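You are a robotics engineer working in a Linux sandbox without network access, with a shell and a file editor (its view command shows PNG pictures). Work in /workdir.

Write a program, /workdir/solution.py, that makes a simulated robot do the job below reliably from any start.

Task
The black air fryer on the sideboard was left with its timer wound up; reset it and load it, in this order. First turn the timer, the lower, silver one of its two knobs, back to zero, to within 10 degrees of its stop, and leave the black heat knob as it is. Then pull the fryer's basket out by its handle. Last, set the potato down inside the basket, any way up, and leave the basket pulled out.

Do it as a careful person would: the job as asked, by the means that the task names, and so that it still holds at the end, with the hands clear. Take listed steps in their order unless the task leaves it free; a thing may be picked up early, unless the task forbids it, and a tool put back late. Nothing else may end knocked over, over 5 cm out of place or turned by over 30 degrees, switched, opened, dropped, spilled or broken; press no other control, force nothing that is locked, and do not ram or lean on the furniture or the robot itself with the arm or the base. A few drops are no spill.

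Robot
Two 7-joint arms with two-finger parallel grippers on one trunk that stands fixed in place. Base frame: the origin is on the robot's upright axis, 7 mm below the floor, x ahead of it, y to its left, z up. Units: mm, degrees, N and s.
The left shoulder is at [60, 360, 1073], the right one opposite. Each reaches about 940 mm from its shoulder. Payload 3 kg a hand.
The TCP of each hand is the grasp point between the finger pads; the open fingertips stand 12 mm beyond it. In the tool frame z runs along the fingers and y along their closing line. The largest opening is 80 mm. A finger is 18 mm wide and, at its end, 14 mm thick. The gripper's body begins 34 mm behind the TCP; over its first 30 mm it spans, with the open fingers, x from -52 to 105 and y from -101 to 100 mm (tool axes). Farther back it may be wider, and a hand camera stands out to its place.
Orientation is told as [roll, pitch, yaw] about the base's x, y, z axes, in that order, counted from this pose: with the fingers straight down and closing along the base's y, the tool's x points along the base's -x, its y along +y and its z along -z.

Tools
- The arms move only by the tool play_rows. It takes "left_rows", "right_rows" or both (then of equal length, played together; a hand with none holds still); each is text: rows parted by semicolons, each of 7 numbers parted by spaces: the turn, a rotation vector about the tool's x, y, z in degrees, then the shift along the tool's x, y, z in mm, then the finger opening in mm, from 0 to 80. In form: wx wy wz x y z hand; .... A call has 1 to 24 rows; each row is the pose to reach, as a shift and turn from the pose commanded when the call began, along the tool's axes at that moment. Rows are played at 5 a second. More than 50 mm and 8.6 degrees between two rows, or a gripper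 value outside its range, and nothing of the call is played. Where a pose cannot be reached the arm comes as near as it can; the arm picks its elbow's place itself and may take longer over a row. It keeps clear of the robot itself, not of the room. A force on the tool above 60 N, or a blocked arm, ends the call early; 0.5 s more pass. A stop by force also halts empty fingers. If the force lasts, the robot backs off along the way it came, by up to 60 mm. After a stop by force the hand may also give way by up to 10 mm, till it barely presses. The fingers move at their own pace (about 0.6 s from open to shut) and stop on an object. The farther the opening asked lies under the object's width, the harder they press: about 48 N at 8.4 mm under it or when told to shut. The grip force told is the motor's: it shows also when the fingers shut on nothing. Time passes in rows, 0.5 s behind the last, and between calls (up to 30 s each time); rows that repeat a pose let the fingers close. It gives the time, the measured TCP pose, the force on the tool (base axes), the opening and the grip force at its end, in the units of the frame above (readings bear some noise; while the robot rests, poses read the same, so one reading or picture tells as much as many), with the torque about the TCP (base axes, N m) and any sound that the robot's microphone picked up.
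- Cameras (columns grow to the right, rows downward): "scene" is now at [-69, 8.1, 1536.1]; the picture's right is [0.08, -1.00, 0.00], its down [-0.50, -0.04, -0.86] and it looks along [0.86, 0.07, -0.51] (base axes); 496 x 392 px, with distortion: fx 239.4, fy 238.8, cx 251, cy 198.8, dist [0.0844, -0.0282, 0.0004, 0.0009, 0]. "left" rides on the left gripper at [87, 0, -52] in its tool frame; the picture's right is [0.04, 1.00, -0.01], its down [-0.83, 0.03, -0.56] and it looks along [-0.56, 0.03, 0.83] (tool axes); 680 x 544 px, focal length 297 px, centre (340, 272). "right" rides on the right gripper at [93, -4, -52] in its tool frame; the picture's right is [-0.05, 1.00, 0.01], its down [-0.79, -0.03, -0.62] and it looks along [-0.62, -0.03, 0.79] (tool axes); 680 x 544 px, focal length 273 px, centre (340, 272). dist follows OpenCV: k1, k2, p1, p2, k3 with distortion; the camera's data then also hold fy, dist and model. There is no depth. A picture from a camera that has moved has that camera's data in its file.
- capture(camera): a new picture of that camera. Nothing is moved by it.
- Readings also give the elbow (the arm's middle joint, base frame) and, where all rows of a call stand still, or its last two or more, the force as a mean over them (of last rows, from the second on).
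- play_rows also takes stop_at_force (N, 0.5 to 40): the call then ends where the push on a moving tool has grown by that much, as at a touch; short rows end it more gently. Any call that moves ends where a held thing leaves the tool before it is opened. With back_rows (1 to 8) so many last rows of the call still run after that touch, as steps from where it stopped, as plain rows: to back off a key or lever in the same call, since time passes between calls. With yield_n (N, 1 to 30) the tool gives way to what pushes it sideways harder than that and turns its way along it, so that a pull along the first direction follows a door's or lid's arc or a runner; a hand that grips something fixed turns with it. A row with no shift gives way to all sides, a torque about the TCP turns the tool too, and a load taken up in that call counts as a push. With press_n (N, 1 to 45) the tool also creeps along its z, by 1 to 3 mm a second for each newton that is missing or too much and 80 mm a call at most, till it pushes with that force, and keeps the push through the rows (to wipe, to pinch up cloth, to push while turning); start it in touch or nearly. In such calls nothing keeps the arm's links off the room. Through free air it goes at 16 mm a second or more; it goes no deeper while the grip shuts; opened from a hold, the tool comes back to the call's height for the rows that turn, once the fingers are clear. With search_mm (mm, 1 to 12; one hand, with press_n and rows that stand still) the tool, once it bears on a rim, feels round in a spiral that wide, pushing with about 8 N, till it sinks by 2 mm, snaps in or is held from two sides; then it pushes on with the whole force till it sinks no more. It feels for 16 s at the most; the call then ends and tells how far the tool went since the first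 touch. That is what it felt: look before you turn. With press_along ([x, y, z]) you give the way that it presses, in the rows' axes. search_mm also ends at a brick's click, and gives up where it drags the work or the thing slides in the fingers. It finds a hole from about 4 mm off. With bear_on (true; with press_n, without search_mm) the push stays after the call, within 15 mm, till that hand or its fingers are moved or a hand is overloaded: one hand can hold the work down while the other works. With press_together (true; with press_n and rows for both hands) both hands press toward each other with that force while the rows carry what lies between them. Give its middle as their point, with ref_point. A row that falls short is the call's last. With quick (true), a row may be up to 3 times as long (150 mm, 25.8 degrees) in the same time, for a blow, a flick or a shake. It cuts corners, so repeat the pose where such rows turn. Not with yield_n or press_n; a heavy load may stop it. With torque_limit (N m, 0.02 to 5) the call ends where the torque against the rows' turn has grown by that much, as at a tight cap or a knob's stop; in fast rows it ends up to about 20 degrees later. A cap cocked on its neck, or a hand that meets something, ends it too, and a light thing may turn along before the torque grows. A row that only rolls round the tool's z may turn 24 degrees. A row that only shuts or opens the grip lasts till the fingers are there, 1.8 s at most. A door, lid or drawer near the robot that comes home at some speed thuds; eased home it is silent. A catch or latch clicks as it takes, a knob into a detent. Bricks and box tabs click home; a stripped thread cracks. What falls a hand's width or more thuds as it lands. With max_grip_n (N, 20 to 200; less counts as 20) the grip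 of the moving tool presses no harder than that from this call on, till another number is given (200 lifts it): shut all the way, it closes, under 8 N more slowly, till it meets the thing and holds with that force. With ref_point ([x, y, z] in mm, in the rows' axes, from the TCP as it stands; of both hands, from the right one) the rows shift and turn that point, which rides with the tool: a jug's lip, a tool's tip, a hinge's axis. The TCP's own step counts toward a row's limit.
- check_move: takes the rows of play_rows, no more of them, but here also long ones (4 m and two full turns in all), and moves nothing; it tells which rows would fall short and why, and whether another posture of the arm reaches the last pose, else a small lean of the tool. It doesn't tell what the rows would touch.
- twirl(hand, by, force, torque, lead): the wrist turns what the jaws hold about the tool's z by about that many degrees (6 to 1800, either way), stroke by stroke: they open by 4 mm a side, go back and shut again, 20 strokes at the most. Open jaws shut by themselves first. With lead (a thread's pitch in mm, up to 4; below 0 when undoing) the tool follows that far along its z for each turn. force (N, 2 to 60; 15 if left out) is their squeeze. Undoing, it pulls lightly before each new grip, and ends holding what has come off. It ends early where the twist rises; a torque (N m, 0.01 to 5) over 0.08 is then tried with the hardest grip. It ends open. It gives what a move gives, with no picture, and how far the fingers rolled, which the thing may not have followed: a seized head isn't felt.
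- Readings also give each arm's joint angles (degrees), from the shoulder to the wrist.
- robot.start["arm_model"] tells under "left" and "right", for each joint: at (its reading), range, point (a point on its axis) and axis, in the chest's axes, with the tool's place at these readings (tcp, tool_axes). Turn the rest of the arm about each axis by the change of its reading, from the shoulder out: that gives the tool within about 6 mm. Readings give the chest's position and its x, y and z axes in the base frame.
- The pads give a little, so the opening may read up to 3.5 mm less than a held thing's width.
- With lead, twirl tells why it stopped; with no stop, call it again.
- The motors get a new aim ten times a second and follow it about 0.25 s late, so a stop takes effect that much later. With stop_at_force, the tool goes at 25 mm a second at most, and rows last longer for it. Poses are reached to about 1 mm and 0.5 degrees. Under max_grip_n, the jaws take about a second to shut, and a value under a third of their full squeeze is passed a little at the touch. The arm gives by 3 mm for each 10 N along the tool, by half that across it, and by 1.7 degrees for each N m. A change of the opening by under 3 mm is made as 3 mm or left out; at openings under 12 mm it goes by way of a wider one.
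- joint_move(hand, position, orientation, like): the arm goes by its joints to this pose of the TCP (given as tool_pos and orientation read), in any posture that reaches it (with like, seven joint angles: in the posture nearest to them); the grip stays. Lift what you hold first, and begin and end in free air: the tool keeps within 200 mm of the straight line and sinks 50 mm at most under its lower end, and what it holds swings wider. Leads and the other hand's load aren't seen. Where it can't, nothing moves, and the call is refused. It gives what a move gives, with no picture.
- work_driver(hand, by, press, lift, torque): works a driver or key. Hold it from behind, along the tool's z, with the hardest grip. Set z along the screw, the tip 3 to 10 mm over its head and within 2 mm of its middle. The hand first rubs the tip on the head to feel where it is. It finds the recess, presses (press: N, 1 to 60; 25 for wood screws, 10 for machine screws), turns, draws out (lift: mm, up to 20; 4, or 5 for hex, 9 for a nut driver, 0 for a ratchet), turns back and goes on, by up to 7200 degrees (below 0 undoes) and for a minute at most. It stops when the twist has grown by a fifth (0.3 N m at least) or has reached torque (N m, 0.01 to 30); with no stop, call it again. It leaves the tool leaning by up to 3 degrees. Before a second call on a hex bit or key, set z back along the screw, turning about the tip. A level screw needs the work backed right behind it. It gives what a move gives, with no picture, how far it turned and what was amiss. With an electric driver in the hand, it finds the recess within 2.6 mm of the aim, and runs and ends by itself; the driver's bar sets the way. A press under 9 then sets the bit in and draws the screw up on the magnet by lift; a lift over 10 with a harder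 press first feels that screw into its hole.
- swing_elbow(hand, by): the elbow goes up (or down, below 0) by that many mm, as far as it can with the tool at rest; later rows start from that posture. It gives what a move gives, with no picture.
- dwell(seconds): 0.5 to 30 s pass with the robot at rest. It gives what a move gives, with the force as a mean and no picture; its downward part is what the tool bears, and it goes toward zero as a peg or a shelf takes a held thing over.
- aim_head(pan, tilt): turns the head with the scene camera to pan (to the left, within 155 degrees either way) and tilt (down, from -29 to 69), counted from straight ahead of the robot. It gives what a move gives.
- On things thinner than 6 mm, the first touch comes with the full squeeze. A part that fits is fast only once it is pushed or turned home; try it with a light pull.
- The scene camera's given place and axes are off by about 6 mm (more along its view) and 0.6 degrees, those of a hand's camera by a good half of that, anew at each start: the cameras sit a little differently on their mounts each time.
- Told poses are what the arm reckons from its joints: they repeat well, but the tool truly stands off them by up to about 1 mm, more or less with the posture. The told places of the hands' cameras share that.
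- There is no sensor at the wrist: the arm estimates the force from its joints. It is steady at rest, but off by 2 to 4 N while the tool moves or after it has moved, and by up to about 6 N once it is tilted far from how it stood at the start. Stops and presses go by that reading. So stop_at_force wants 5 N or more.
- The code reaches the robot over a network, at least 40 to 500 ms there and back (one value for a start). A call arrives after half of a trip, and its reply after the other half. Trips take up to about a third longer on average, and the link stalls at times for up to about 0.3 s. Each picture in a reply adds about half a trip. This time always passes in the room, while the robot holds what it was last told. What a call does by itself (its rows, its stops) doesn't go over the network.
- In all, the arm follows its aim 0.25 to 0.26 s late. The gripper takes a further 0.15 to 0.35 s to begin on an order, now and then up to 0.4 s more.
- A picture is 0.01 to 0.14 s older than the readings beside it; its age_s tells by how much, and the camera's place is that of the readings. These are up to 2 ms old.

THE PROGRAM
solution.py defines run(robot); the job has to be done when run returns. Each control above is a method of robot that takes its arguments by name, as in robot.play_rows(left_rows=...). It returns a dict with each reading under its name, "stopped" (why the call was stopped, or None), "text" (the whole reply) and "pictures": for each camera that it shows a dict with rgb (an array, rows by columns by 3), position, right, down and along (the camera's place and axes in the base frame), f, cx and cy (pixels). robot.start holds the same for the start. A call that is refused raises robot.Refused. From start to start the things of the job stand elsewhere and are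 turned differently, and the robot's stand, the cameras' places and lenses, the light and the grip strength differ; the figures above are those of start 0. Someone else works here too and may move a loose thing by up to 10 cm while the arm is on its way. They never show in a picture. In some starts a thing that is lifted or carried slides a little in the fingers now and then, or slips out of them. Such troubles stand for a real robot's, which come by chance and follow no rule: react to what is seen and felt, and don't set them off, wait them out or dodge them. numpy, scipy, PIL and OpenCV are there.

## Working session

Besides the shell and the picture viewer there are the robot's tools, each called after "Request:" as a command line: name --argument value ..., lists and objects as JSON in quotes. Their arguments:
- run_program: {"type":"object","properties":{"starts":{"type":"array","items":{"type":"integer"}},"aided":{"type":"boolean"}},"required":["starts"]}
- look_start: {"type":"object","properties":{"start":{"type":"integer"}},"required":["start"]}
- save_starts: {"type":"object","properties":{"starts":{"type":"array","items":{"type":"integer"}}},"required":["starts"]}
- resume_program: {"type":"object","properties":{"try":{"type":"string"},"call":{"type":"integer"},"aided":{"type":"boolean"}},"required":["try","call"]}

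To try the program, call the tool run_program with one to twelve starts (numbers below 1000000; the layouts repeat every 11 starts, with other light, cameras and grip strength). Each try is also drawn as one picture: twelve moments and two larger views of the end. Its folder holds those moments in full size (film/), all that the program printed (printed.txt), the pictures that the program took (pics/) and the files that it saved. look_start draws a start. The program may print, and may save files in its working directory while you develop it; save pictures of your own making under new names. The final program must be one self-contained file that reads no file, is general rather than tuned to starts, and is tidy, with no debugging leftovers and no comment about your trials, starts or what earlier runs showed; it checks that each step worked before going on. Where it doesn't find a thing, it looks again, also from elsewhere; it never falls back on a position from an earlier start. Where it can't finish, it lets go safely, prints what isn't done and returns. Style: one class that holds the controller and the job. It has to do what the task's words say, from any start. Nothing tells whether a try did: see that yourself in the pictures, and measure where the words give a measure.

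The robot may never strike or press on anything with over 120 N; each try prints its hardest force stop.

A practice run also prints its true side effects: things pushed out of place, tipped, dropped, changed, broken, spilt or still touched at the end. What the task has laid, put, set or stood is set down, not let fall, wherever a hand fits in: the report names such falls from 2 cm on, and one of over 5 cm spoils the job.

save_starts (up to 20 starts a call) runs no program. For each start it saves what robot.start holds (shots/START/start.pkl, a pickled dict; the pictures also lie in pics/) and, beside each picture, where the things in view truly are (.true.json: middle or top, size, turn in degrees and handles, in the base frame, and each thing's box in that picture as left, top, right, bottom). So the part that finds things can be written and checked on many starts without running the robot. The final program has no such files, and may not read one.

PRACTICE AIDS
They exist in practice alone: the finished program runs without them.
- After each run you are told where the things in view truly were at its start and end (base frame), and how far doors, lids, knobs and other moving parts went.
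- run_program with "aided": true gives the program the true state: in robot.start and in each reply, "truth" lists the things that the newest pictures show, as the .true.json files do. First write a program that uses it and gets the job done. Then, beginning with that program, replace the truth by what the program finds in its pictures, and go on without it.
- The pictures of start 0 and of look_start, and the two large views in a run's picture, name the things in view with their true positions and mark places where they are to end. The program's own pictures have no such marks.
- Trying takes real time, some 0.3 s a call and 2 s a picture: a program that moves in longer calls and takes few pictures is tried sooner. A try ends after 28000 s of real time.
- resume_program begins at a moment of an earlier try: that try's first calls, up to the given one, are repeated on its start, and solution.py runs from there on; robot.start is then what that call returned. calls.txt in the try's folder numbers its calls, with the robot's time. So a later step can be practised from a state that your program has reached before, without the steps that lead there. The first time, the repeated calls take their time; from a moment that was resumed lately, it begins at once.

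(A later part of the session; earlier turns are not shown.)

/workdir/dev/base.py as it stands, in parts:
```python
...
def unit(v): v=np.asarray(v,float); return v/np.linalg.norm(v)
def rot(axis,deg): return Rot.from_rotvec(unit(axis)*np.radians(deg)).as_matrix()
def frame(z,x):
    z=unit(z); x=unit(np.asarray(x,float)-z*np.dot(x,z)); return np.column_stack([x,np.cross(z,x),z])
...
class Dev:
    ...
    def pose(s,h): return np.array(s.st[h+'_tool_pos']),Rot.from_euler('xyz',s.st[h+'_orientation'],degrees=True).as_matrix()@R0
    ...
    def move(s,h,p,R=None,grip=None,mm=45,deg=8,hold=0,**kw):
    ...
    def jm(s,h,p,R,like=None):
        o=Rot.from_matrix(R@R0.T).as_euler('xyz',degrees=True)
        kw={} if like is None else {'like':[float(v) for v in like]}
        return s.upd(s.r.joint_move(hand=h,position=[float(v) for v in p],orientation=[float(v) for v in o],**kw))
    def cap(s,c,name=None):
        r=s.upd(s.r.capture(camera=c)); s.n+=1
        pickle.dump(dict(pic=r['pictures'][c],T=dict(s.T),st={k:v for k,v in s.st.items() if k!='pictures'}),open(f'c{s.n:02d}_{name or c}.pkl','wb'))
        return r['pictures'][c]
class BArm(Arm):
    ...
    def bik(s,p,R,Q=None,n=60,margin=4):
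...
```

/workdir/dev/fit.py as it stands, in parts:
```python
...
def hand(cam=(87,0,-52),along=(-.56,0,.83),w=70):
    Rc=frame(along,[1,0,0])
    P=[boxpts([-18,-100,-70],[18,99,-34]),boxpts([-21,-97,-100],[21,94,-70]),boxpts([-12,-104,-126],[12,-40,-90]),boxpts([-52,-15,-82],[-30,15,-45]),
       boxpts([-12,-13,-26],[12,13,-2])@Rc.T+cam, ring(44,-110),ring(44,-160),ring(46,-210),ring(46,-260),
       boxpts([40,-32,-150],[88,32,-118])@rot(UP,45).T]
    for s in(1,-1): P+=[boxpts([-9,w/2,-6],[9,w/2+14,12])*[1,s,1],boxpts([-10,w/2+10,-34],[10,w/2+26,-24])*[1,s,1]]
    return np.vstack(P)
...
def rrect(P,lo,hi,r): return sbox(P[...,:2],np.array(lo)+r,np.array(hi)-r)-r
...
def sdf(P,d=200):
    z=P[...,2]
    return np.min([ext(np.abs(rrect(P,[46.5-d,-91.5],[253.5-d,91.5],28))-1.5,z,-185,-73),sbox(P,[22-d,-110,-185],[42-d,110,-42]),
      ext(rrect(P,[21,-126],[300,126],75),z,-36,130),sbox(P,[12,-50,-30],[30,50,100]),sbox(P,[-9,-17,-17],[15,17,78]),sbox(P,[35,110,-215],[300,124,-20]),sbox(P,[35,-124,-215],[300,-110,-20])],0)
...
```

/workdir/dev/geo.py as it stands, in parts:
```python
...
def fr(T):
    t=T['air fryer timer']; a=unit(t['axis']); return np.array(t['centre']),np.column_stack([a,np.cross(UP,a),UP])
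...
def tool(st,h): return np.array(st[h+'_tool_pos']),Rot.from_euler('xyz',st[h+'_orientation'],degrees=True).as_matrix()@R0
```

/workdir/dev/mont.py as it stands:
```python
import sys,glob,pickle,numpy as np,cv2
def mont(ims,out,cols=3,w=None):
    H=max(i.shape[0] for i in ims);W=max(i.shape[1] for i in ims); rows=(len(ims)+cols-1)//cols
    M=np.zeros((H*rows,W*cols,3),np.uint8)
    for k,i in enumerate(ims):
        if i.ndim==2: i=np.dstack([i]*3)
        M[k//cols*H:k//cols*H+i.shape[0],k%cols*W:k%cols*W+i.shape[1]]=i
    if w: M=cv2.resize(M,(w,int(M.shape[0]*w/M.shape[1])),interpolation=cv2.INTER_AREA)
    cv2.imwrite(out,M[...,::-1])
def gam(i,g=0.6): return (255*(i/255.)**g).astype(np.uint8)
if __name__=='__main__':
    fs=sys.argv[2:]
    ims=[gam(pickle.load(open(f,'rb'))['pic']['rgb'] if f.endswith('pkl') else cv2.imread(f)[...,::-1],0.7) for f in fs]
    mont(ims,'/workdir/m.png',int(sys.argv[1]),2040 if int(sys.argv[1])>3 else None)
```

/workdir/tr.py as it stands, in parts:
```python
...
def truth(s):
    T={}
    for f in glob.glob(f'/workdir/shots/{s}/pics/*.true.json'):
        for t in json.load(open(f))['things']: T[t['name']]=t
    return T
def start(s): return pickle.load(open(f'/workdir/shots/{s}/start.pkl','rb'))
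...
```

```bash
cd /workdir; cat > dev/t3.py <<'E'
from fit import *
for s in range(11):
    st=start(s); T=truth(s); o,F=fr(T); A=BArm(st,'left')
    for tilt,x in((10,[-48,-4,-46]),(15,[-45,-10,-48]),(20,[-41,-15,-50]),(25,[-35,-19,-51]),(30,[-33,-22,-51])):
        R=F@frame(-UP,rot(UP,x[2])@[1,0,0])@rot([0,1,0],tilt); p=o+F@[x[0],x[1],-155]; out=[]
        for back in(0,150):
            Q,ok=A.bik(p-R[:,2]*back,R); Q=Q[ok]
            out.append(Q[np.argmin(np.abs(Q[:,2])+np.abs(Q[:,4]))].round() if len(Q) else None)
        print(s,tilt,*out)
E
python3 dev/t3.py
```

```text
0 10 None None
0 15 None None
0 20 None [  15.   68.   50.   26.  -37.   77. -205.]
0 25 None [   5.   57.   44.   51.  -25.   60. -205.]
0 30 None [  -1.   53.   47.   64.  -24.   49. -205.]
1 10 [  -7.    8.    3.  138.    4.   24. -197.] [  -5.  -11.    0.  135.    3.   46. -196.]
1 15 [  -4.    8.    1.  139.   11.   18. -205.] [  -6.  -13.    1.  140.    7.   39. -201.]
1 20 [ -30.   10.   27.  141.    8.   11. -205.] [   2.  -16.   -8.  145.    8.   32. -205.]
1 25 [ -44.   13.   40.  142.    4.    4. -205.] [  16.  -18.  -23.  149.    4.   25. -205.]
1 30 [ -51.   16.   45.  144.   -1.   -3. -203.] [  24.  -21.  -32.  153.    1.   17. -204.]
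2 10 [  35.   67.   -0.   37.    4.   66. -200.] [  33.   53.    3.   41.    1.   76. -200.]
2 15 [  33.   62.    4.   48.    3.   56. -203.] [  33.   44.    1.   59.    6.   63. -204.]
2 20 [  30.   60.    9.   54.    0.   48. -205.] [  24.   39.   13.   70.    0.   53. -205.]
2 25 [  25.   60.   18.   57.   -5.   41. -205.] [  15.   38.   24.   78.   -4.   44. -205.]
2 30 [  21.   60.   23.   62.   -8.   34. -205.] [   8.   37.   31.   85.   -7.   35. -205.]
3 10 None [  34.   60.    1.   27.    3.   84. -200.]
3 15 [  33.   64.    2.   44.    4.   58. -203.] [  34.   45.   -0.   56.    6.   66. -204.]
3 20 [  30.   61.    8.   51.    1.   50. -205.] [  25.   40.   11.   67.    1.   55. -205.]
3 25 [  25.   61.   17.   55.   -5.   43. -205.] [  16.   38.   23.   75.   -4.   46. -205.]
3 30 [  22.   60.   22.   60.   -7.   35. -205.] [   8.   37.   30.   83.   -6.   37. -205.]
4 10 None None
4 15 None [  33.   49.    1.   49.    4.   67. -197.]
4 20 [  34.   68.   -0.   39.    8.   54. -201.] [  30.   43.    4.   63.    4.   55. -201.]
4 25 [  34.   65.    1.   46.   10.   46. -204.] [  30.   39.    4.   72.    8.   46. -205.]
4 30 [  27.   63.   13.   53.   -1.   36. -202.] [  22.   36.   13.   81.    5.   36. -205.]
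5 10 [  24.   51.    5.   67.   -1.   53. -196.] [  30.   38.   -6.   67.    7.   66. -200.]
5 15 [  29.   49.   -3.   71.    9.   46. -203.] [  29.   33.   -4.   77.    8.   56. -203.]
5 20 [  21.   49.    8.   74.    2.   39. -203.] [  21.   29.    6.   85.    6.   47. -205.]
5 25 [  18.   49.   12.   77.    2.   32. -205.] [   9.   28.   19.   91.    2.   39. -205.]
5 30 [  14.   49.   17.   80.   -1.   25. -205.] [  -0.   28.   29.   98.   -1.   30. -205.]
6 10 None None
6 15 [  31.   65.   -1.   41.    7.   60. -200.] [  29.   46.    1.   54.    4.   66. -199.]
6 20 [  27.   62.    6.   49.    1.   51. -201.] [  26.   40.    4.   66.    5.   55. -203.]
6 25 [  27.   60.    6.   53.    6.   43. -205.] [  20.   37.   12.   75.    3.   46. -204.]
6 30 [  22.   59.   14.   59.   -0.   35. -204.] [  13.   34.   19.   83.    2.   36. -205.]
7 10 [  27.   57.    4.   54.   -0.   59. -196.] [  29.   45.   -2.   54.    4.   72. -197.]
7 15 [  30.   55.   -2.   60.    8.   51. -202.] [  29.   38.   -2.   67.    7.   61. -201.]
7 20 [  24.   53.    7.   64.    2.   44. -202.] [  26.   34.    1.   76.    8.   51. -205.]
7 25 [  23.   53.    9.   67.    4.   37. -205.] [  16.   32.   14.   84.    3.   42. -205.]
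7 30 [  19.   53.   15.   71.    1.   30. -205.] [   7.   30.   23.   91.    1.   33. -205.]
8 10 [  33.   57.   -0.   55.    4.   59. -199.] [  31.   44.    1.   55.    3.   71. -199.]
8 15 [  33.   54.   -0.   61.    7.   51. -203.] [  29.   38.    3.   68.    4.   60. -202.]
8 20 [  27.   53.    9.   65.    1.   44. -204.] [  24.   34.    9.   77.    3.   51. -205.]
8 25 [  23.   53.   14.   68.   -1.   37. -205.] [  13.   33.   21.   84.   -1.   43. -205.]
8 30 [  19.   53.   19.   71.   -4.   30. -205.] [   5.   32.   30.   91.   -3.   34. -205.]
9 10 [  35.   64.    0.   42.    2.   64. -194.] [  35.   51.   -0.   44.    3.   76. -194.]
9 15 [  35.   60.    1.   51.    4.   55. -197.] [  34.   42.    0.   61.    5.   62. -198.]
9 20 [  34.   58.    2.   57.    6.   47. -201.] [  34.   37.    0.   72.    8.   52. -203.]
9 25 [  34.   57.    3.   60.    9.   40. -205.] [  29.   34.    6.   80.    8.   43. -205.]
9 30 [  27.   57.   13.   65.   -0.   32. -202.] [  21.   32.   15.   87.    5.   34. -205.]
10 10 [  37.   66.    3.   39.   -0.   65. -193.] [  37.   52.    2.   44.    1.   75. -194.]
10 15 [  37.   61.    3.   50.    2.   55. -197.] [  38.   43.   -1.   61.    5.   62. -198.]
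10 20 [  35.   59.    6.   55.    1.   46. -199.] [  35.   38.    3.   72.    6.   52. -201.]
10 25 [  35.   58.    7.   59.    4.   39. -203.] [  33.   35.    5.   79.    8.   43. -205.]
10 30 [  32.   57.   11.   63.    3.   31. -204.] [  25.   33.   14.   87.    5.   33. -205.]
```

```bash
cd /workdir; cat > dev/e5.py <<'E'
import warnings; warnings.simplefilter('ignore')
np.set_printoptions(precision=1,suppress=True,linewidth=150)
def run(robot):
    D=Dev(robot)
    t=D.T['air fryer timer']; a=unit(t['axis']); c=np.array(t['centre']); l=np.cross(UP,a); F=np.column_stack([a,l,UP])
    p=D.pose('right')[0]
    D.move('right',np.array([280,p[1]+30,1350.]))
    D.move('right',np.array([280,-330,1350.]))
    A=BArm(robot.start,'left'); known=set(robot.start)
    def go(p,R,jm=False,tag='',**k):
        if jm:
            Q,ok=A.bik(p,R); Q=Q[ok]; q=Q[np.argmin(np.linalg.norm(Q-jm,axis=1))]
            r=D.jm('left',p,R,q)
        else: r=D.move('left',p,R,**k)
        print(tag,(D.pose('left')[0]-c)@F,'F',r['left_contact_force']@F,np.array(r['left_joint angles']).round(),(r['stopped'] or '')[:60],[k for k in r if 'reach' in k]); return r
    W=lambda *x: c+F@np.array(x,float)
    Rf=frame(a,UP)
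    go(c-a*150,Rf,[30,25,10,110,-130,60,-30])
    h=c-a*35-UP*118
    go(h-a*30,Rf,grip=60)
    go(h,Rf,stop_at_force=8)
    go(h,Rf,grip=0,max_grip_n=60,hold=5)
    r=go(h-a*190,Rf,mm=8,stop_at_force=40,yield_n=8)
    r=go(h-a*206,Rf,mm=2,stop_at_force=8)
    go(*D.pose('left'),grip=60,hold=3)
    go(h-a*250,Rf,grip=80)
    go(h-a*250+UP*160,Rf,grip=0)
    go(W(-150,0,50),rot(l,50)@Rf)
    Rd=frame(-UP,a)
    go(W(-120,0,0),Rd); go(W(-120,0,-85),Rd,stop_at_force=6,tag='in')
    for tag,v in(('left wall',(-120,100,-85)),('right wall',(-120,-100,-85)),('rim by body',(-120,0,-130))):
        go(W(*v),Rd,mm=4 if 'wall' in tag else 2,stop_at_force=6,tag=tag); go(W(-120,0,-85),Rd)
    go(W(-120,0,-68),Rd);go(W(-165,0,-68),Rd,mm=2,stop_at_force=6,tag='front wall'); go(W(-120,0,-68),Rd); go(W(-120,0,0),Rd)
    R=F@frame(-UP,rot(UP,-48)@[1,0,0])@rot([0,1,0],15); p=W(-45,-10,-155)
    go(p-R[:,2]*150-a*10,R); D.cap('left'); D.cap('right')
    go(p-R[:,2]*100,R,stop_at_force=6,tag='above'); D.cap('left'); D.cap('right')
    r=go(p,R,mm=4.5,stop_at_force=6,tag='insert'); D.cap('left'); D.cap('right')
    p=D.pose('left')[0]-R[:,2]*3
    for tag,v in(('+l',l),('-l',-l),('-a',-a),('down',-UP),('+a',a)):
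        go(p+v*22,R,mm=1,stop_at_force=5,tag=tag); D.cap('right'); print(D.T['air fryer basket']['now'],D.T['air fryer basket']['centre']); go(p,R)
E
cat dev/base.py dev/e5.py > solution.py
```

```text
(no output)
```

Request:
run_program --starts '[5]' --aided true

```text
start 5: the program ran to its end; ended at 92 s after 48 calls; force stops 0; side effects: the hand isn't clear of air fryer basket; picture: runs/007_start5/film.png
truly, at the start (base frame, mm): air fryer timer middle [814.0, -2.0, 1072.0], turned to 118.9 degrees (shut 0.0, open 270.0); air fryer basket middle [885.0, 2.0, 946.0], slid to 0.0 (shut 0.0, open 200.0); potato middle [725.0, 132.0, 877.0], turned 108.0 degrees; microwave power dial middle [647.0, 543.0, 1115.0], turned to 180.0 degrees (shut 0.0, open 180.0); air fryer heat dial middle [817.0, -1.0, 1132.0], turned to 150.0 degrees (shut 0.0, open 180.0); soda bottle cap middle [900.0, 399.0, 1175.0], turned -88.0 degrees; microwave timer middle [647.0, 543.0, 1007.0], turned to 0.0 degrees (shut 0.0, open 240.0); filter basket middle [899.0, 217.0, 1072.0], turned -83.0 degrees; memo magnet middle [563.0, -587.0, 1362.0], turned -83.0 degrees; lace runner middle [689.0, 358.0, 835.0], its own corners [[542.0, 1054.0, 857.0], [684.0, -155.0, 614.0], [814.0, -140.0, 614.0], [671.0, 1069.0, 857.0]], 92% lying open
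truly, at the end (base frame, mm): air fryer basket middle [686.0, -8.0, 946.0], slid to 199.7 (shut 0.0, open 200.0); potato middle [724.0, 132.0, 877.0], turned 107.0 degrees; air fryer top [765.0, -4.0, 891.0], turned -87.0 degrees; air fryer heat dial middle [817.0, -2.0, 1132.0], turned to 150.0 degrees (shut 0.0, open 180.0); air fryer middle [970.0, 6.0, 1029.0], turned -87.0 degrees; strawberry magnet middle [541.0, -432.0, 1433.0], turned -83.0 degrees; cutlery drawer middle [828.0, 90.0, 651.0], slid to 0.0 (shut 0.0, open 340.0); filter basket middle [899.0, 217.0, 1072.0], turned -83.0 degrees; toucan magnet middle [540.0, -418.0, 1502.0], turned -83.0 degrees; coffee maker middle [947.0, 222.0, 939.0], turned -83.0 degrees; sunflower magnet middle [549.0, -494.0, 1450.0], turned -83.0 degrees; blue plate magnet middle [549.0, -494.0, 1515.0], turned -83.0 degrees; coffee maker tank middle [1015.0, 231.0, 1072.0], turned -83.0 degrees; lace runner middle [689.0, 358.0, 835.0], its own corners [[542.0, 1054.0, 857.0], [684.0, -155.0, 614.0], [814.0, -140.0, 614.0], [671.0, 1069.0, 857.0]], 92% lying open; freezer door middle [595.0, -585.0, 1417.0], turned to 0.0 degrees (shut 0.0, open 100.0); air fryer plug middle [1147.0, 171.0, 1037.0], turned -83.0 degrees
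truly, parts that move: air fryer timer turns from 0 (shut) to 270 (open) degrees: 118.9 at the start, 105.4 to 118.9 on the way, 105.4 at the end; air fryer basket slides from 0 (shut) to 200 (open) mm: 0 at the start, 0 to 200 on the way, 199.7 at the end; microwave power dial turns from 0 (shut) to 180 (open) degrees: 180 at the start, 180 to 180 on the way, 180 at the end; air fryer heat dial turns from 0 (shut) to 180 (open) degrees: 150 at the start, 150 to 150 on the way, 150 at the end; microwave timer turns from 0 (shut) to 240 (open) degrees: 0 at the start, 0 to 0 on the way, 0 at the end; freezer door turns from 0 (shut) to 100 (open) degrees: 0 at the start, 0 to 0 on the way, 0 at the end; coffee maker switch slides from 0 (shut) to 4 (open) mm: -0 at the start, -0 to -0 on the way, -0 at the end; cutlery drawer slides from 0 (shut) to 340 (open) mm: 0 at the start, 0 to 0 on the way, 0 at the end
54.  -16.   76. -137.] stopped in row 21 (left hand): the force on the tool changed []
 [-120.3   -0.6  -86. ] F [ 0.2 -1.9 -0.5] [  15.   40.   21.   75.  -14.   67. -140.]  []
rim by body [-120.3    0.5  -88.7] F [-0.2 -0.1  0.6] [  15.   40.   21.   75.  -14.   67. -140.] stopped in row 5 (left hand): the force on the tool changed  []
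 [-119.2   -1.1  -84.8] F [-1.2 -0.2 -0.4] [  16.   40.   20.   74.  -14.   68. -140.]  []
 [-120.2    0.6  -68.6] F [-0.2  0.2 -0.7] [  15.   39.   21.   74.  -14.   70. -140.]  []
front wall [-143.9   -0.   -68.5] F [ 1.6 -1.   0.1] [  15.   35.   22.   81.  -13.   67. -139.] stopped in row 14 (left hand): the force on the tool changed []
 [-120.1    0.5  -67. ] F [-0.4 -0.8  0.2] [  16.   39.   21.   73.  -14.   70. -140.]  []
 [-120.3   -0.5    0.3] F [-1.1 -0.1  0.5] [  16.   37.   22.   67.  -13.   78. -141.]  []
 [-80.5  19.5 -11.3] F [-0.1 -1.2 -0.2] [   3.   34.   31.   80.  -15.   56. -191.]  []
above [-62.8   8.5 -58. ] F [-0.3 -0.9  0. ] [   5.   41.   30.   76.  -18.   54. -190.]  []
insert [ -44.9  -10.5 -154.9] F [ 0.3 -1.1  0.4] [   9.   53.   27.   70.  -22.   47. -189.]  []
+l [ -45.9    1.  -153.6] F [ 0.4 -3.5  1.2] [   8.   51.   27.   73.  -21.   47. -189.] stopped in row 16 (left hand): the force on the tool changed []
200.0 [685.0, -8.0, 946.0]
 [ -45.    -9.  -151.6] F [ 0.  -1.5  0.2] [   8.   52.   27.   71.  -21.   48. -189.]  []
-l [ -44.2  -21.2 -152.9] F [-1.   1.3  0.8] [  10.   54.   27.   68.  -21.   48. -189.] stopped in row 16 (left hand): the force on the tool changed []
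200.0 [685.0, -8.0, 946.0]
 [ -46.6  -10.2 -150.6] F [-0.3 -0.7  0. ] [   9.   52.   27.   71.  -22.   48. -188.]  []
-a [ -54.1   -9.9 -151.9] F [-0.8 -1.1  0.1] [   9.   51.   27.   73.  -22.   47. -187.] stopped in row 11 (left hand): the force on the tool changed []
200.0 [685.0, -8.0, 946.0]
 [ -46.1  -10.  -152. ] F [-0.1 -0.9  0. ] [   8.   52.   27.   71.  -22.   47. -189.]  []
down [ -45.1  -10.  -167.2] F [ 0.3 -1.3  0.9] [   9.   54.   27.   71.  -22.   46. -189.] stopped in row 21 (left hand): the force on the tool changed []
199.7 [686.0, -8.0, 946.0]
 [ -45.3  -10.1 -152.8] F [ 0.4 -1.5 -0.8] [   9.   52.   27.   70.  -22.   48. -188.]  []
+a [ -27.   -10.  -151.8] F [ 0.5 -0.8  0.5] [  10.   56.   27.   64.  -22.   50. -190.] stopped in row 20 (left hand): the force on the tool changed []
199.7 [686.0, -8.0, 946.0]
 [ -46.5  -10.7 -151.7] F [-0.6 -1.3  0.4] [   9.   52.   28.   71.  -22.   48. -189.]  []
```

```bash
cd /workdir; head -17 runs/007_start5/printed.txt;  python3 dev/mont.py 3 runs/007_start5/c{01,03,05,02,04,06}*.pkl
```

```text
 [-150.    -0.4    0.1] F [-0.4  0.3  0.1] [  29.   19.   12.  115. -128.   60.  -38.]  []
 [ -64.7   -0.4 -117.8] F [-1.3  1.3  0.5] [  28.   40.    8.   98. -137.   61.  -31.]  []
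 [ -34.8    0.4 -118.1] F [-1.1  1.5 -0.1] [  27.   44.    8.   92. -137.   58.  -32.]  []
 [ -35.     0.5 -118.1] F [-1.1  4.8  0.2] [  27.   44.    8.   92. -137.   58.  -33.]  []
 [-224.5    0.4 -118.2] F [0.1 8.  1. ] [  36.   25.   12.  125. -128.   75.  -26.]  []
 [-235.     0.3 -118. ] F [-1.   8.3  1.3] [  36.   25.   12.  126. -127.   76.  -26.] stopped in row 9 (left hand): the force on the tool changed  []
 [-235.     0.3 -117.9] F [-1.7  1.7 -0.6] [  36.   25.   12.  127. -127.   76.  -26.]  []
 [-284.8   -0.7 -118. ] F [-1.6  0.5 -0.9] [  39.   22.   15.  132. -123.   79.  -25.]  []
 [-285.3   -0.1   42.3] F [-0.7  0.1 -0.2] [  37.    0.   15.  133. -116.   65.  -40.]  []
 [-150.4    0.6   51. ] F [-1.1 -1.1  0.8] [  23.   14.   12.  104.  -44.   38. -113.]  []
 [-119.8   -0.6   -0.5] F [ 0.5 -0.  -0.6] [  17.   37.   20.   67.  -12.   78. -142.]  []
in [-119.8    0.1  -85.3] F [-2.  -1.2  0.8] [  16.   40.   19.   75.  -13.   67. -141.]  []
left wall [-120.6   75.5  -83.9] F [-0.4 -1.9  0.9] [   9.   32.   20.   88.  -12.   63. -145.] stopped in row 21 (left hand): the force on the tool changed []
 [-120.1    0.7  -86.4] F [-0.  -0.1 -0.1] [  16.   40.   20.   75.  -14.   68. -140.]  []
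right wall [-119.4  -74.5  -83.3] F [0.7 1.  2.1] [  24.   52.   20.   54.  -16.   76. -137.] stopped in row 21 (left hand): the force on the tool changed []
 [-120.3   -0.6  -86. ] F [ 0.2 -1.9 -0.5] [  15.   40.   21.   75.  -14.   67. -140.]  []
rim by body [-120.3    0.5  -88.7] F [-0.2 -0.1  0.6] [  15.   40.   21.   75.  -14.   67. -140.] stopped in row 5 (left hand): the force on the tool changed  []
```

View /workdir/m.png

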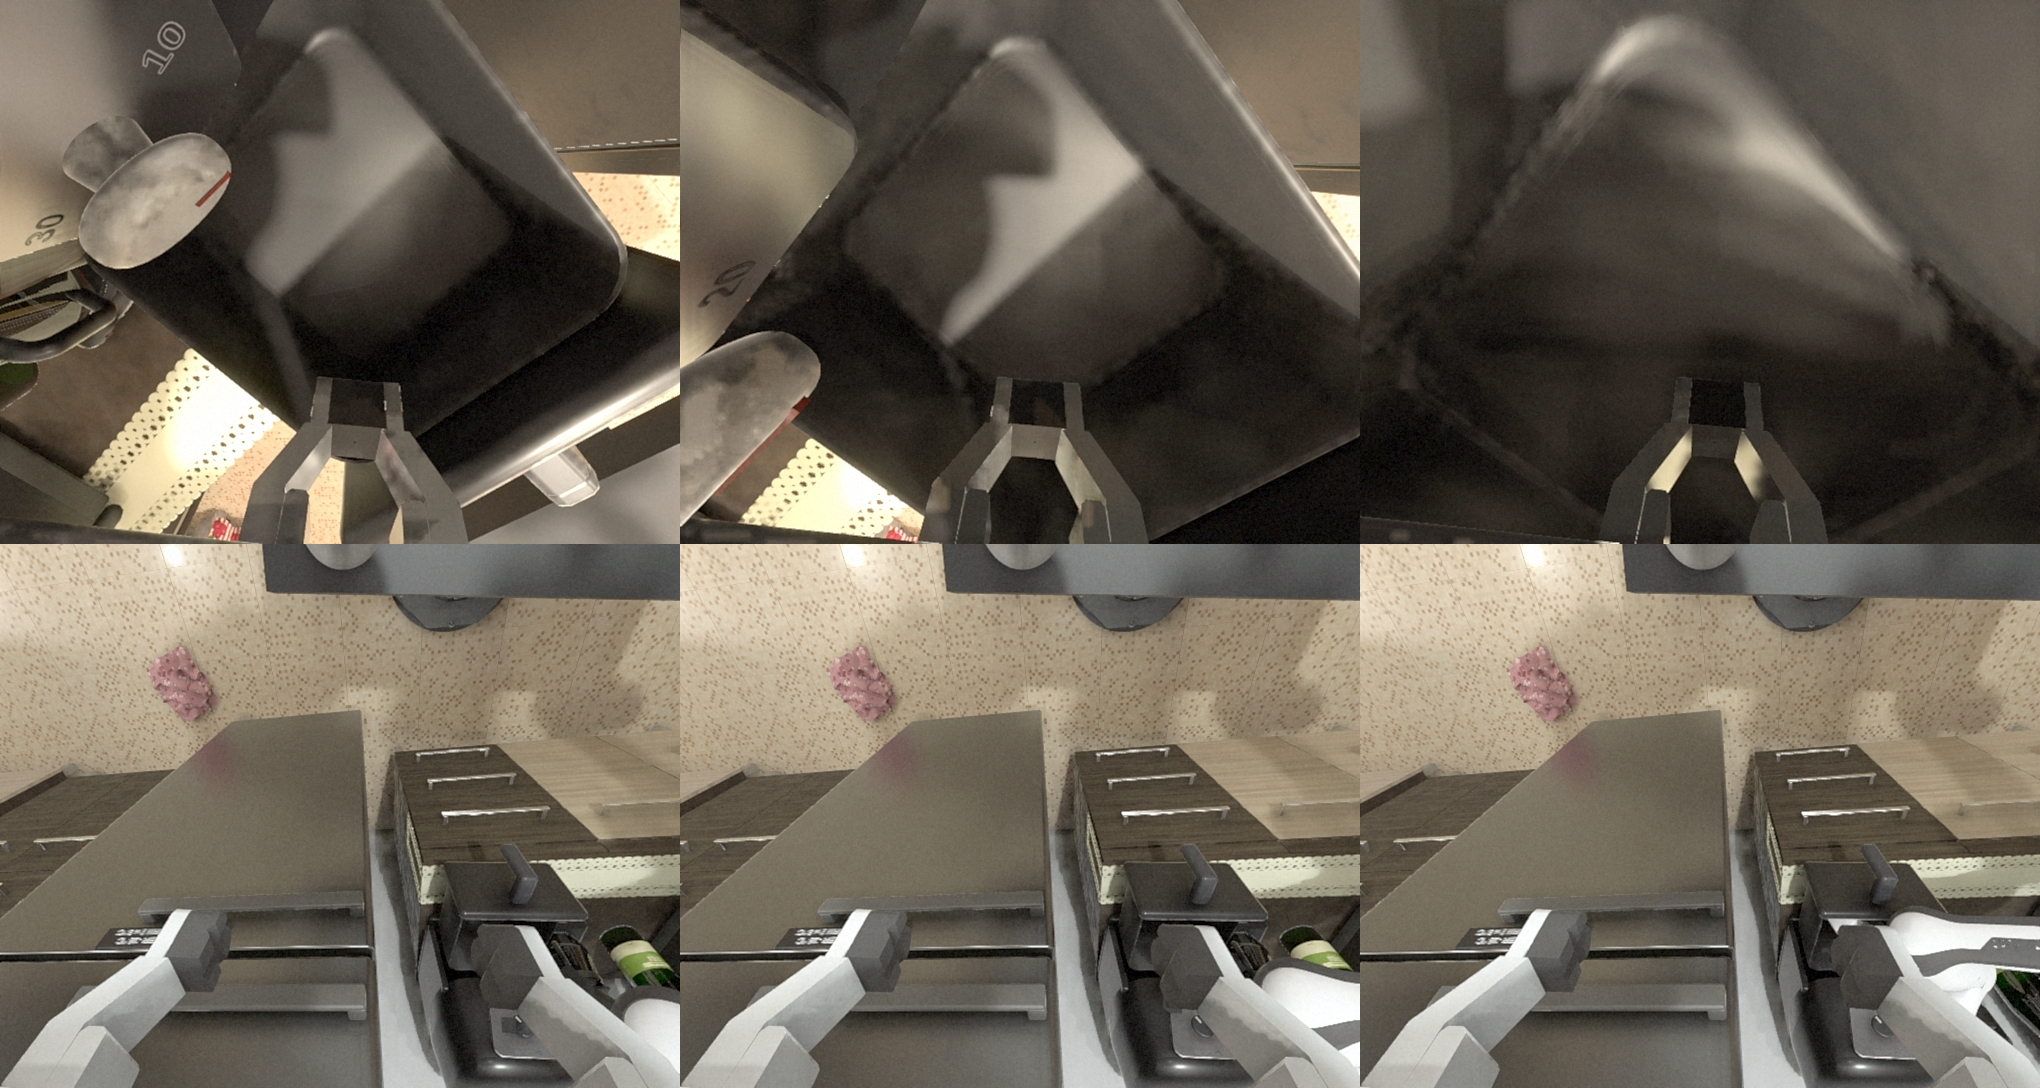

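```bash
cd /workdir; cat > dev/t4.py <<'E'
from fit import *
st=start(5); p,R=tool(st,'left'); c=st['pictures']['left']; H=hand((c['position']-p)@R,c['along']@R,0)
R=frame(-UP,rot(UP,-48)@[1,0,0])@rot([0,1,0],15)
for p in([-45.9,1,-153.6],[-44.2,-21.2,-152.9],[-54.1,-9.9,-151.9],[-27,-10,-151.8],[-62.8,8.5,-58],[-80.5,19.5,-11.3]):
    X=H@R.T+p; d=sdf(X); print(p)
    for i in np.argsort(d)[:6]: print('   ',round(d[i],1),H[i],X[i])
E
python3 dev/t4.py
cat > dev/t5.py <<'E'
from fit import *
H=hand((92,0,-50),(-.56,0,.83)); rng=np.random.default_rng(0)
def reach(p,R,S):
    W=p-207*R[...,2]; t=np.radians(np.arange(-200,111,10.))
    J=W[:,None]+88*(np.cos(t)[None,:,None]*R[:,None,:,0]-np.sin(t)[None,:,None]*R[:,None,:,1])
    return 719-np.linalg.norm(J-S,axis=-1).min(1)
def pose(x,z):
    R=Rot.from_euler('z',x[:,2],degrees=True).as_matrix()@frame(-UP,[1,0,0])@Rot.from_euler('YX',x[:,3:5],degrees=True).as_matrix()
    return np.c_[x[:,:2],np.full(len(x),z)],R
for s,h in((0,'left'),(0,'right'),(4,'left'),(1,'left')):
    o,F=fr(truth(s)); S=(np.array([60,360 if h=='left' else -360,1073])-o)@F
    for z in(-153,-142):
      for cy in(-45,45,135,-135):
        m=np.array([-45,0,cy,0,0.]); C=np.diag([15,15,8,20,12.])**2
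        for it in range(22):
            x=rng.multivariate_normal(m,C,200); p,R=pose(x,z); X=np.einsum('nij,kj->nki',R,H)+p[:,None]
            d=np.minimum(sdf(X),X[...,2]+181); 
            out=rrect(X,[-153.5,-91.5],[53.5,91.5],28); d=np.where((out>0)&(X[...,2]<-73),-np.minimum(out,-73-X[...,2]),d).min(1)
            r=reach(p,R,S); sc=d+np.minimum(0,r-8); e=x[np.argsort(-sc)[:25]]; C=.6*((e-m).T@(e-m))/25+.4*C*.7; m=e.mean(0)
        i=sc.argmax(); print(s,h,z,cy,x[i],round(d[i],1),round(r[i]))
E
time python3 dev/t5.py
```

```text
[-45.9, 1, -153.6]
    -1.0 [ -18. -100.  -58.] [   6.7   92.  -102.2]
    0.3 [ -18. -100.  -46.] [   8.8   89.7 -113.8]
    1.3 [ -18. -100.  -70.] [  4.7  94.3 -90.6]
    1.4 [-21. -97. -70.] [  0.5  94.4 -91.4]
    2.6 [ -18. -100.  -34.] [  10.9   87.4 -125.4]
    3.4 [-21. -97. -80.] [ -1.2  96.4 -81.8]
[-44.2, -21.2, -152.9]
    -1.5 [ 18.  99. -46.] [-114.1  -91.5 -103.8]
    0.2 [101.3  11.4 -43.2] [  5.3 -93.2 -84.9]
    0.8 [ 18.  99. -58.] [-116.2  -89.2  -92.2]
    0.8 [ 18.  99. -34.] [-112.   -93.8 -115.4]
    3.1 [  12. -104. -126.] [ 19.   64.  -28.1]
    3.1 [ 18.  99. -70.] [-118.3  -86.9  -80.6]
[-54.1, -9.9, -151.9]
    0.6 [-18.  99. -70.] [-151.4  -49.8  -88.9]
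    0.6 [-21.  94. -80.] [-151.4  -42.3  -80.1]
    2.3 [-21.  94. -70.] [-149.7  -44.3  -89.7]
    2.6 [-21.  94. -90.] [-153.1  -40.4  -70.4]
    2.7 [-18.  99. -58.] [-149.3  -52.1 -100.5]
    3.2 [ -21.   94. -100.] [-154.8  -38.5  -60.7]
[-27, -10, -151.8]
    -9.0 [  12. -104. -126.] [ 36.2  75.2 -27. ]
    -4.0 [  12.   -91.2 -126. ] [ 26.7  66.6 -27. ]
    -1.1 [  18. -100.  -34.] [  53.1   50.5 -114.3]
    0.1 [   0. -104. -126.] [ 28.5  83.8 -30.1]
    1.0 [  18. -100.  -46.] [  51.    52.8 -102.7]
    2.6 [  12. -104. -114.] [ 38.3  72.9 -38.6]
[-62.8, 8.5, -58]
    2.7 [114.7 -13.8 -64.1] [ 10.5 -52.3  33.6]
    3.9 [108.  -14.2 -54.2] [  8.1 -49.1  22.3]
    5.8 [  18. -100.  -34.] [ 17.3  69.  -20.5]
    6.2 [101.3 -14.6 -44.3] [  5.8 -45.9  11. ]
    8.3 [  18. -100.  -46.] [15.2 71.3 -8.9]
    9.3 [104.8 -13.5 -70.9] [  2.7 -44.   37.6]
[-80.5, 19.5, -11.3]
    14.4 [ 91.3 -14.3 -51. ] [-19.7 -26.7  61.6]
    16.8 [ 88.1 -13.6 -67.6] [-25.1 -21.6  76.8]
    18.1 [101.3 -14.6 -44.3] [-11.9 -34.9  57.7]
    18.2 [104.8 -13.5 -70.9] [-15.  -33.   84.3]
    18.5 [ 81.4 -14.1 -57.7] [-27.5 -18.4  65.5]
    18.8 [ 94.8 -13.2 -77.6] [-22.8 -24.8  88.2]
0 left -153 -45 [-21.2 -15.2 -53.1  35.6  17.6] 1.4 8
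0 left -153 45 [-16.6   1.4  41.3  36.2 -25.1] -2.9 8
0 left -153 135 [-31.1  -6.4 139.4 -30.  -14.1] -2.2 8
0 left -153 -135 [ -50.2    8.  -133.8  -11.5   20.5] -8.7 8
0 left -142 -45 [-11.5 -10.1 -59.3  35.5  27. ] 7.0 8
0 left -142 45 [-31.2   0.3  37.7  29.7 -19.7] -2.5 8
0 left -142 135 [-25.   -4.9 136.6 -31.2 -18. ] -0.3 8
0 left -142 -135 [ -43.     4.6 -131.9  -12.5   23.4] -4.8 8
0 right -153 -45 [-31.9  -7.7 -49.1  19.4   9.8] 6.0 33
0 right -153 45 [-35.4  -1.5  40.2  21.4 -16.9] -0.2 63
0 right -153 135 [-36.7   0.4 138.4  -7.5  -6.6] 3.2 18
0 right -153 -135 [ -42.2   35.6 -127.   -28.2  -10. ] 5.8 44
0 right -142 -45 [-40.1  -3.5 -47.1  14.7   9.7] 6.5 36
0 right -142 45 [  7.4   7.1  60.2  38.  -33.1] 4.4 67
0 right -142 135 [-29.8   0.4 137.4 -13.6 -12.2] 3.2 35
0 right -142 -135 [ -50.5   43.2 -127.2  -27.5  -19.3] 8.3 30
4 left -153 -45 [-25.1 -14.4 -52.6  26.4   9.8] 5.9 15
4 left -153 45 [-17.7   4.9  45.5  29.2 -19. ] -0.2 8
4 left -153 135 [-31.2  -1.6 136.1 -19.2 -14.4] 2.6 8
4 left -153 -135 [ -41.   -12.4 -136.7    0.6   20.9] -0.8 8
4 left -142 -45 [-11.5 -10.2 -58.5  33.3  24.1] 8.2 28
4 left -142 45 [-10.4  -6.6  49.4  23.1 -30.7] 2.9 19
4 left -142 135 [-50.8 -24.8 132.9 -22.9   8.6] 3.1 8
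4 left -142 -135 [ -24.7  -35.2 -146.8   -0.2   33.2] 2.1 8
1 left -153 -45 [-31.9  -7.7 -49.1  19.4   9.8] 6.0 328
1 left -153 45 [-35.6  -1.3  40.1  21.4 -16.7] -0.2 336
1 left -153 135 [-35.2   0.4 138.4  -7.7  -6.8] 3.2 295
1 left -153 -135 [ -37.5    0.4 -138.1   -7.5    6.7] 3.5 296
1 left -142 -45 [-39.9  -3.5 -47.2  14.8   9.8] 6.6 323
1 left -142 45 [-26.8  -1.7  43.7  22.7 -21.2] 1.0 339
1 left -142 135 [-27.8   0.4 137.  -15.3 -13.8] 3.2 316
1 left -142 -135 [ -50.5   44.  -127.4  -28.1  -19.8] 8.3 229
real	0m40.966s
user	0m39.578s
sys	0m1.509s
```

```bash
cd /workdir; cat > dev/e6.py <<'E'
import warnings; warnings.simplefilter('ignore')
np.set_printoptions(precision=1,suppress=True,linewidth=150)
def run(robot):
    D=Dev(robot)
    t=D.T['air fryer timer']; a=unit(t['axis']); c=np.array(t['centre']); l=np.cross(UP,a); F=np.column_stack([a,l,UP])
    p=D.pose('right')[0]
    D.move('right',np.array([290,p[1]*290/p[0],1350.]))
    D.move('right',np.array([270,-360,1350.]))
    D.cap('scene')
    A=BArm(robot.start,'left'); known=set(robot.start)
    def go(p,R,jm=False,tag='',**k):
        if jm:
            Q,ok=A.bik(p,R); Q=Q[ok]; q=Q[np.argmin(np.linalg.norm(Q-jm,axis=1))]
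            r=D.jm('left',p,R,q)
        else: r=D.move('left',p,R,hold=1,**k)
        print(tag,(D.pose('left')[0]-c)@F,np.array(r['left_joint angles']).round(),(r['stopped'] or '')[:60],[k for k in r if 'reach' in k],(D.T['potato']['centre']-c)@F); return r
    W=lambda *x: c+F@np.array(x,float)
    def O(yaw=0,pitch=0,roll=0): return rot(UP,yaw)@rot(l,pitch)@rot(a,roll)@frame(a,UP)
    go(W(-220,30,20),O(8,0),[30,25,10,110,-120,60,-30]); D.cap('left','f')
    go(W(-130,-50,10),O(20,0,-75)); D.cap('left','f')
    go(W(-130,0,70),O(5,25,0)); D.cap('left','f')
    go(W(-130,20,10),O(-5,5,75)); D.cap('left','f')
    go(W(-60,0,0),O(0,0,30),grip=48); D.cap('left','f')
    go(W(-6,0,0),O(0,0,30),stop_at_force=8); D.cap('left','k')
    go(W(-100,0,0),O(0,0,0),grip=80)
    go(W(-110,0,-118),O(0,0,0)); D.cap('left','h')
    go(W(-200,50,40),O(0,10,0))
    go(W(-190,200,40),frame(-UP,-a),[20,10,5,100,0,80,25]); D.cap('left','s')
    P=np.array(D.T['potato']['centre']); P[2]=c[2]-195
    R=O(25,72,0); cam=np.array([90,0,-50.])
    go(P+UP*290-a*15-R@cam,R,[20,10,5,100,0,70,-150]); D.cap('left','t')
    P=np.array(D.T['potato']['centre']); P[2]=c[2]-195
    if (P-c)@l<340:
        go(P+UP*130-a*80,O(0,65,0)); D.cap('left','p')
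E
cat dev/base.py dev/e6.py > solution.py
```

```text
(no output)
```

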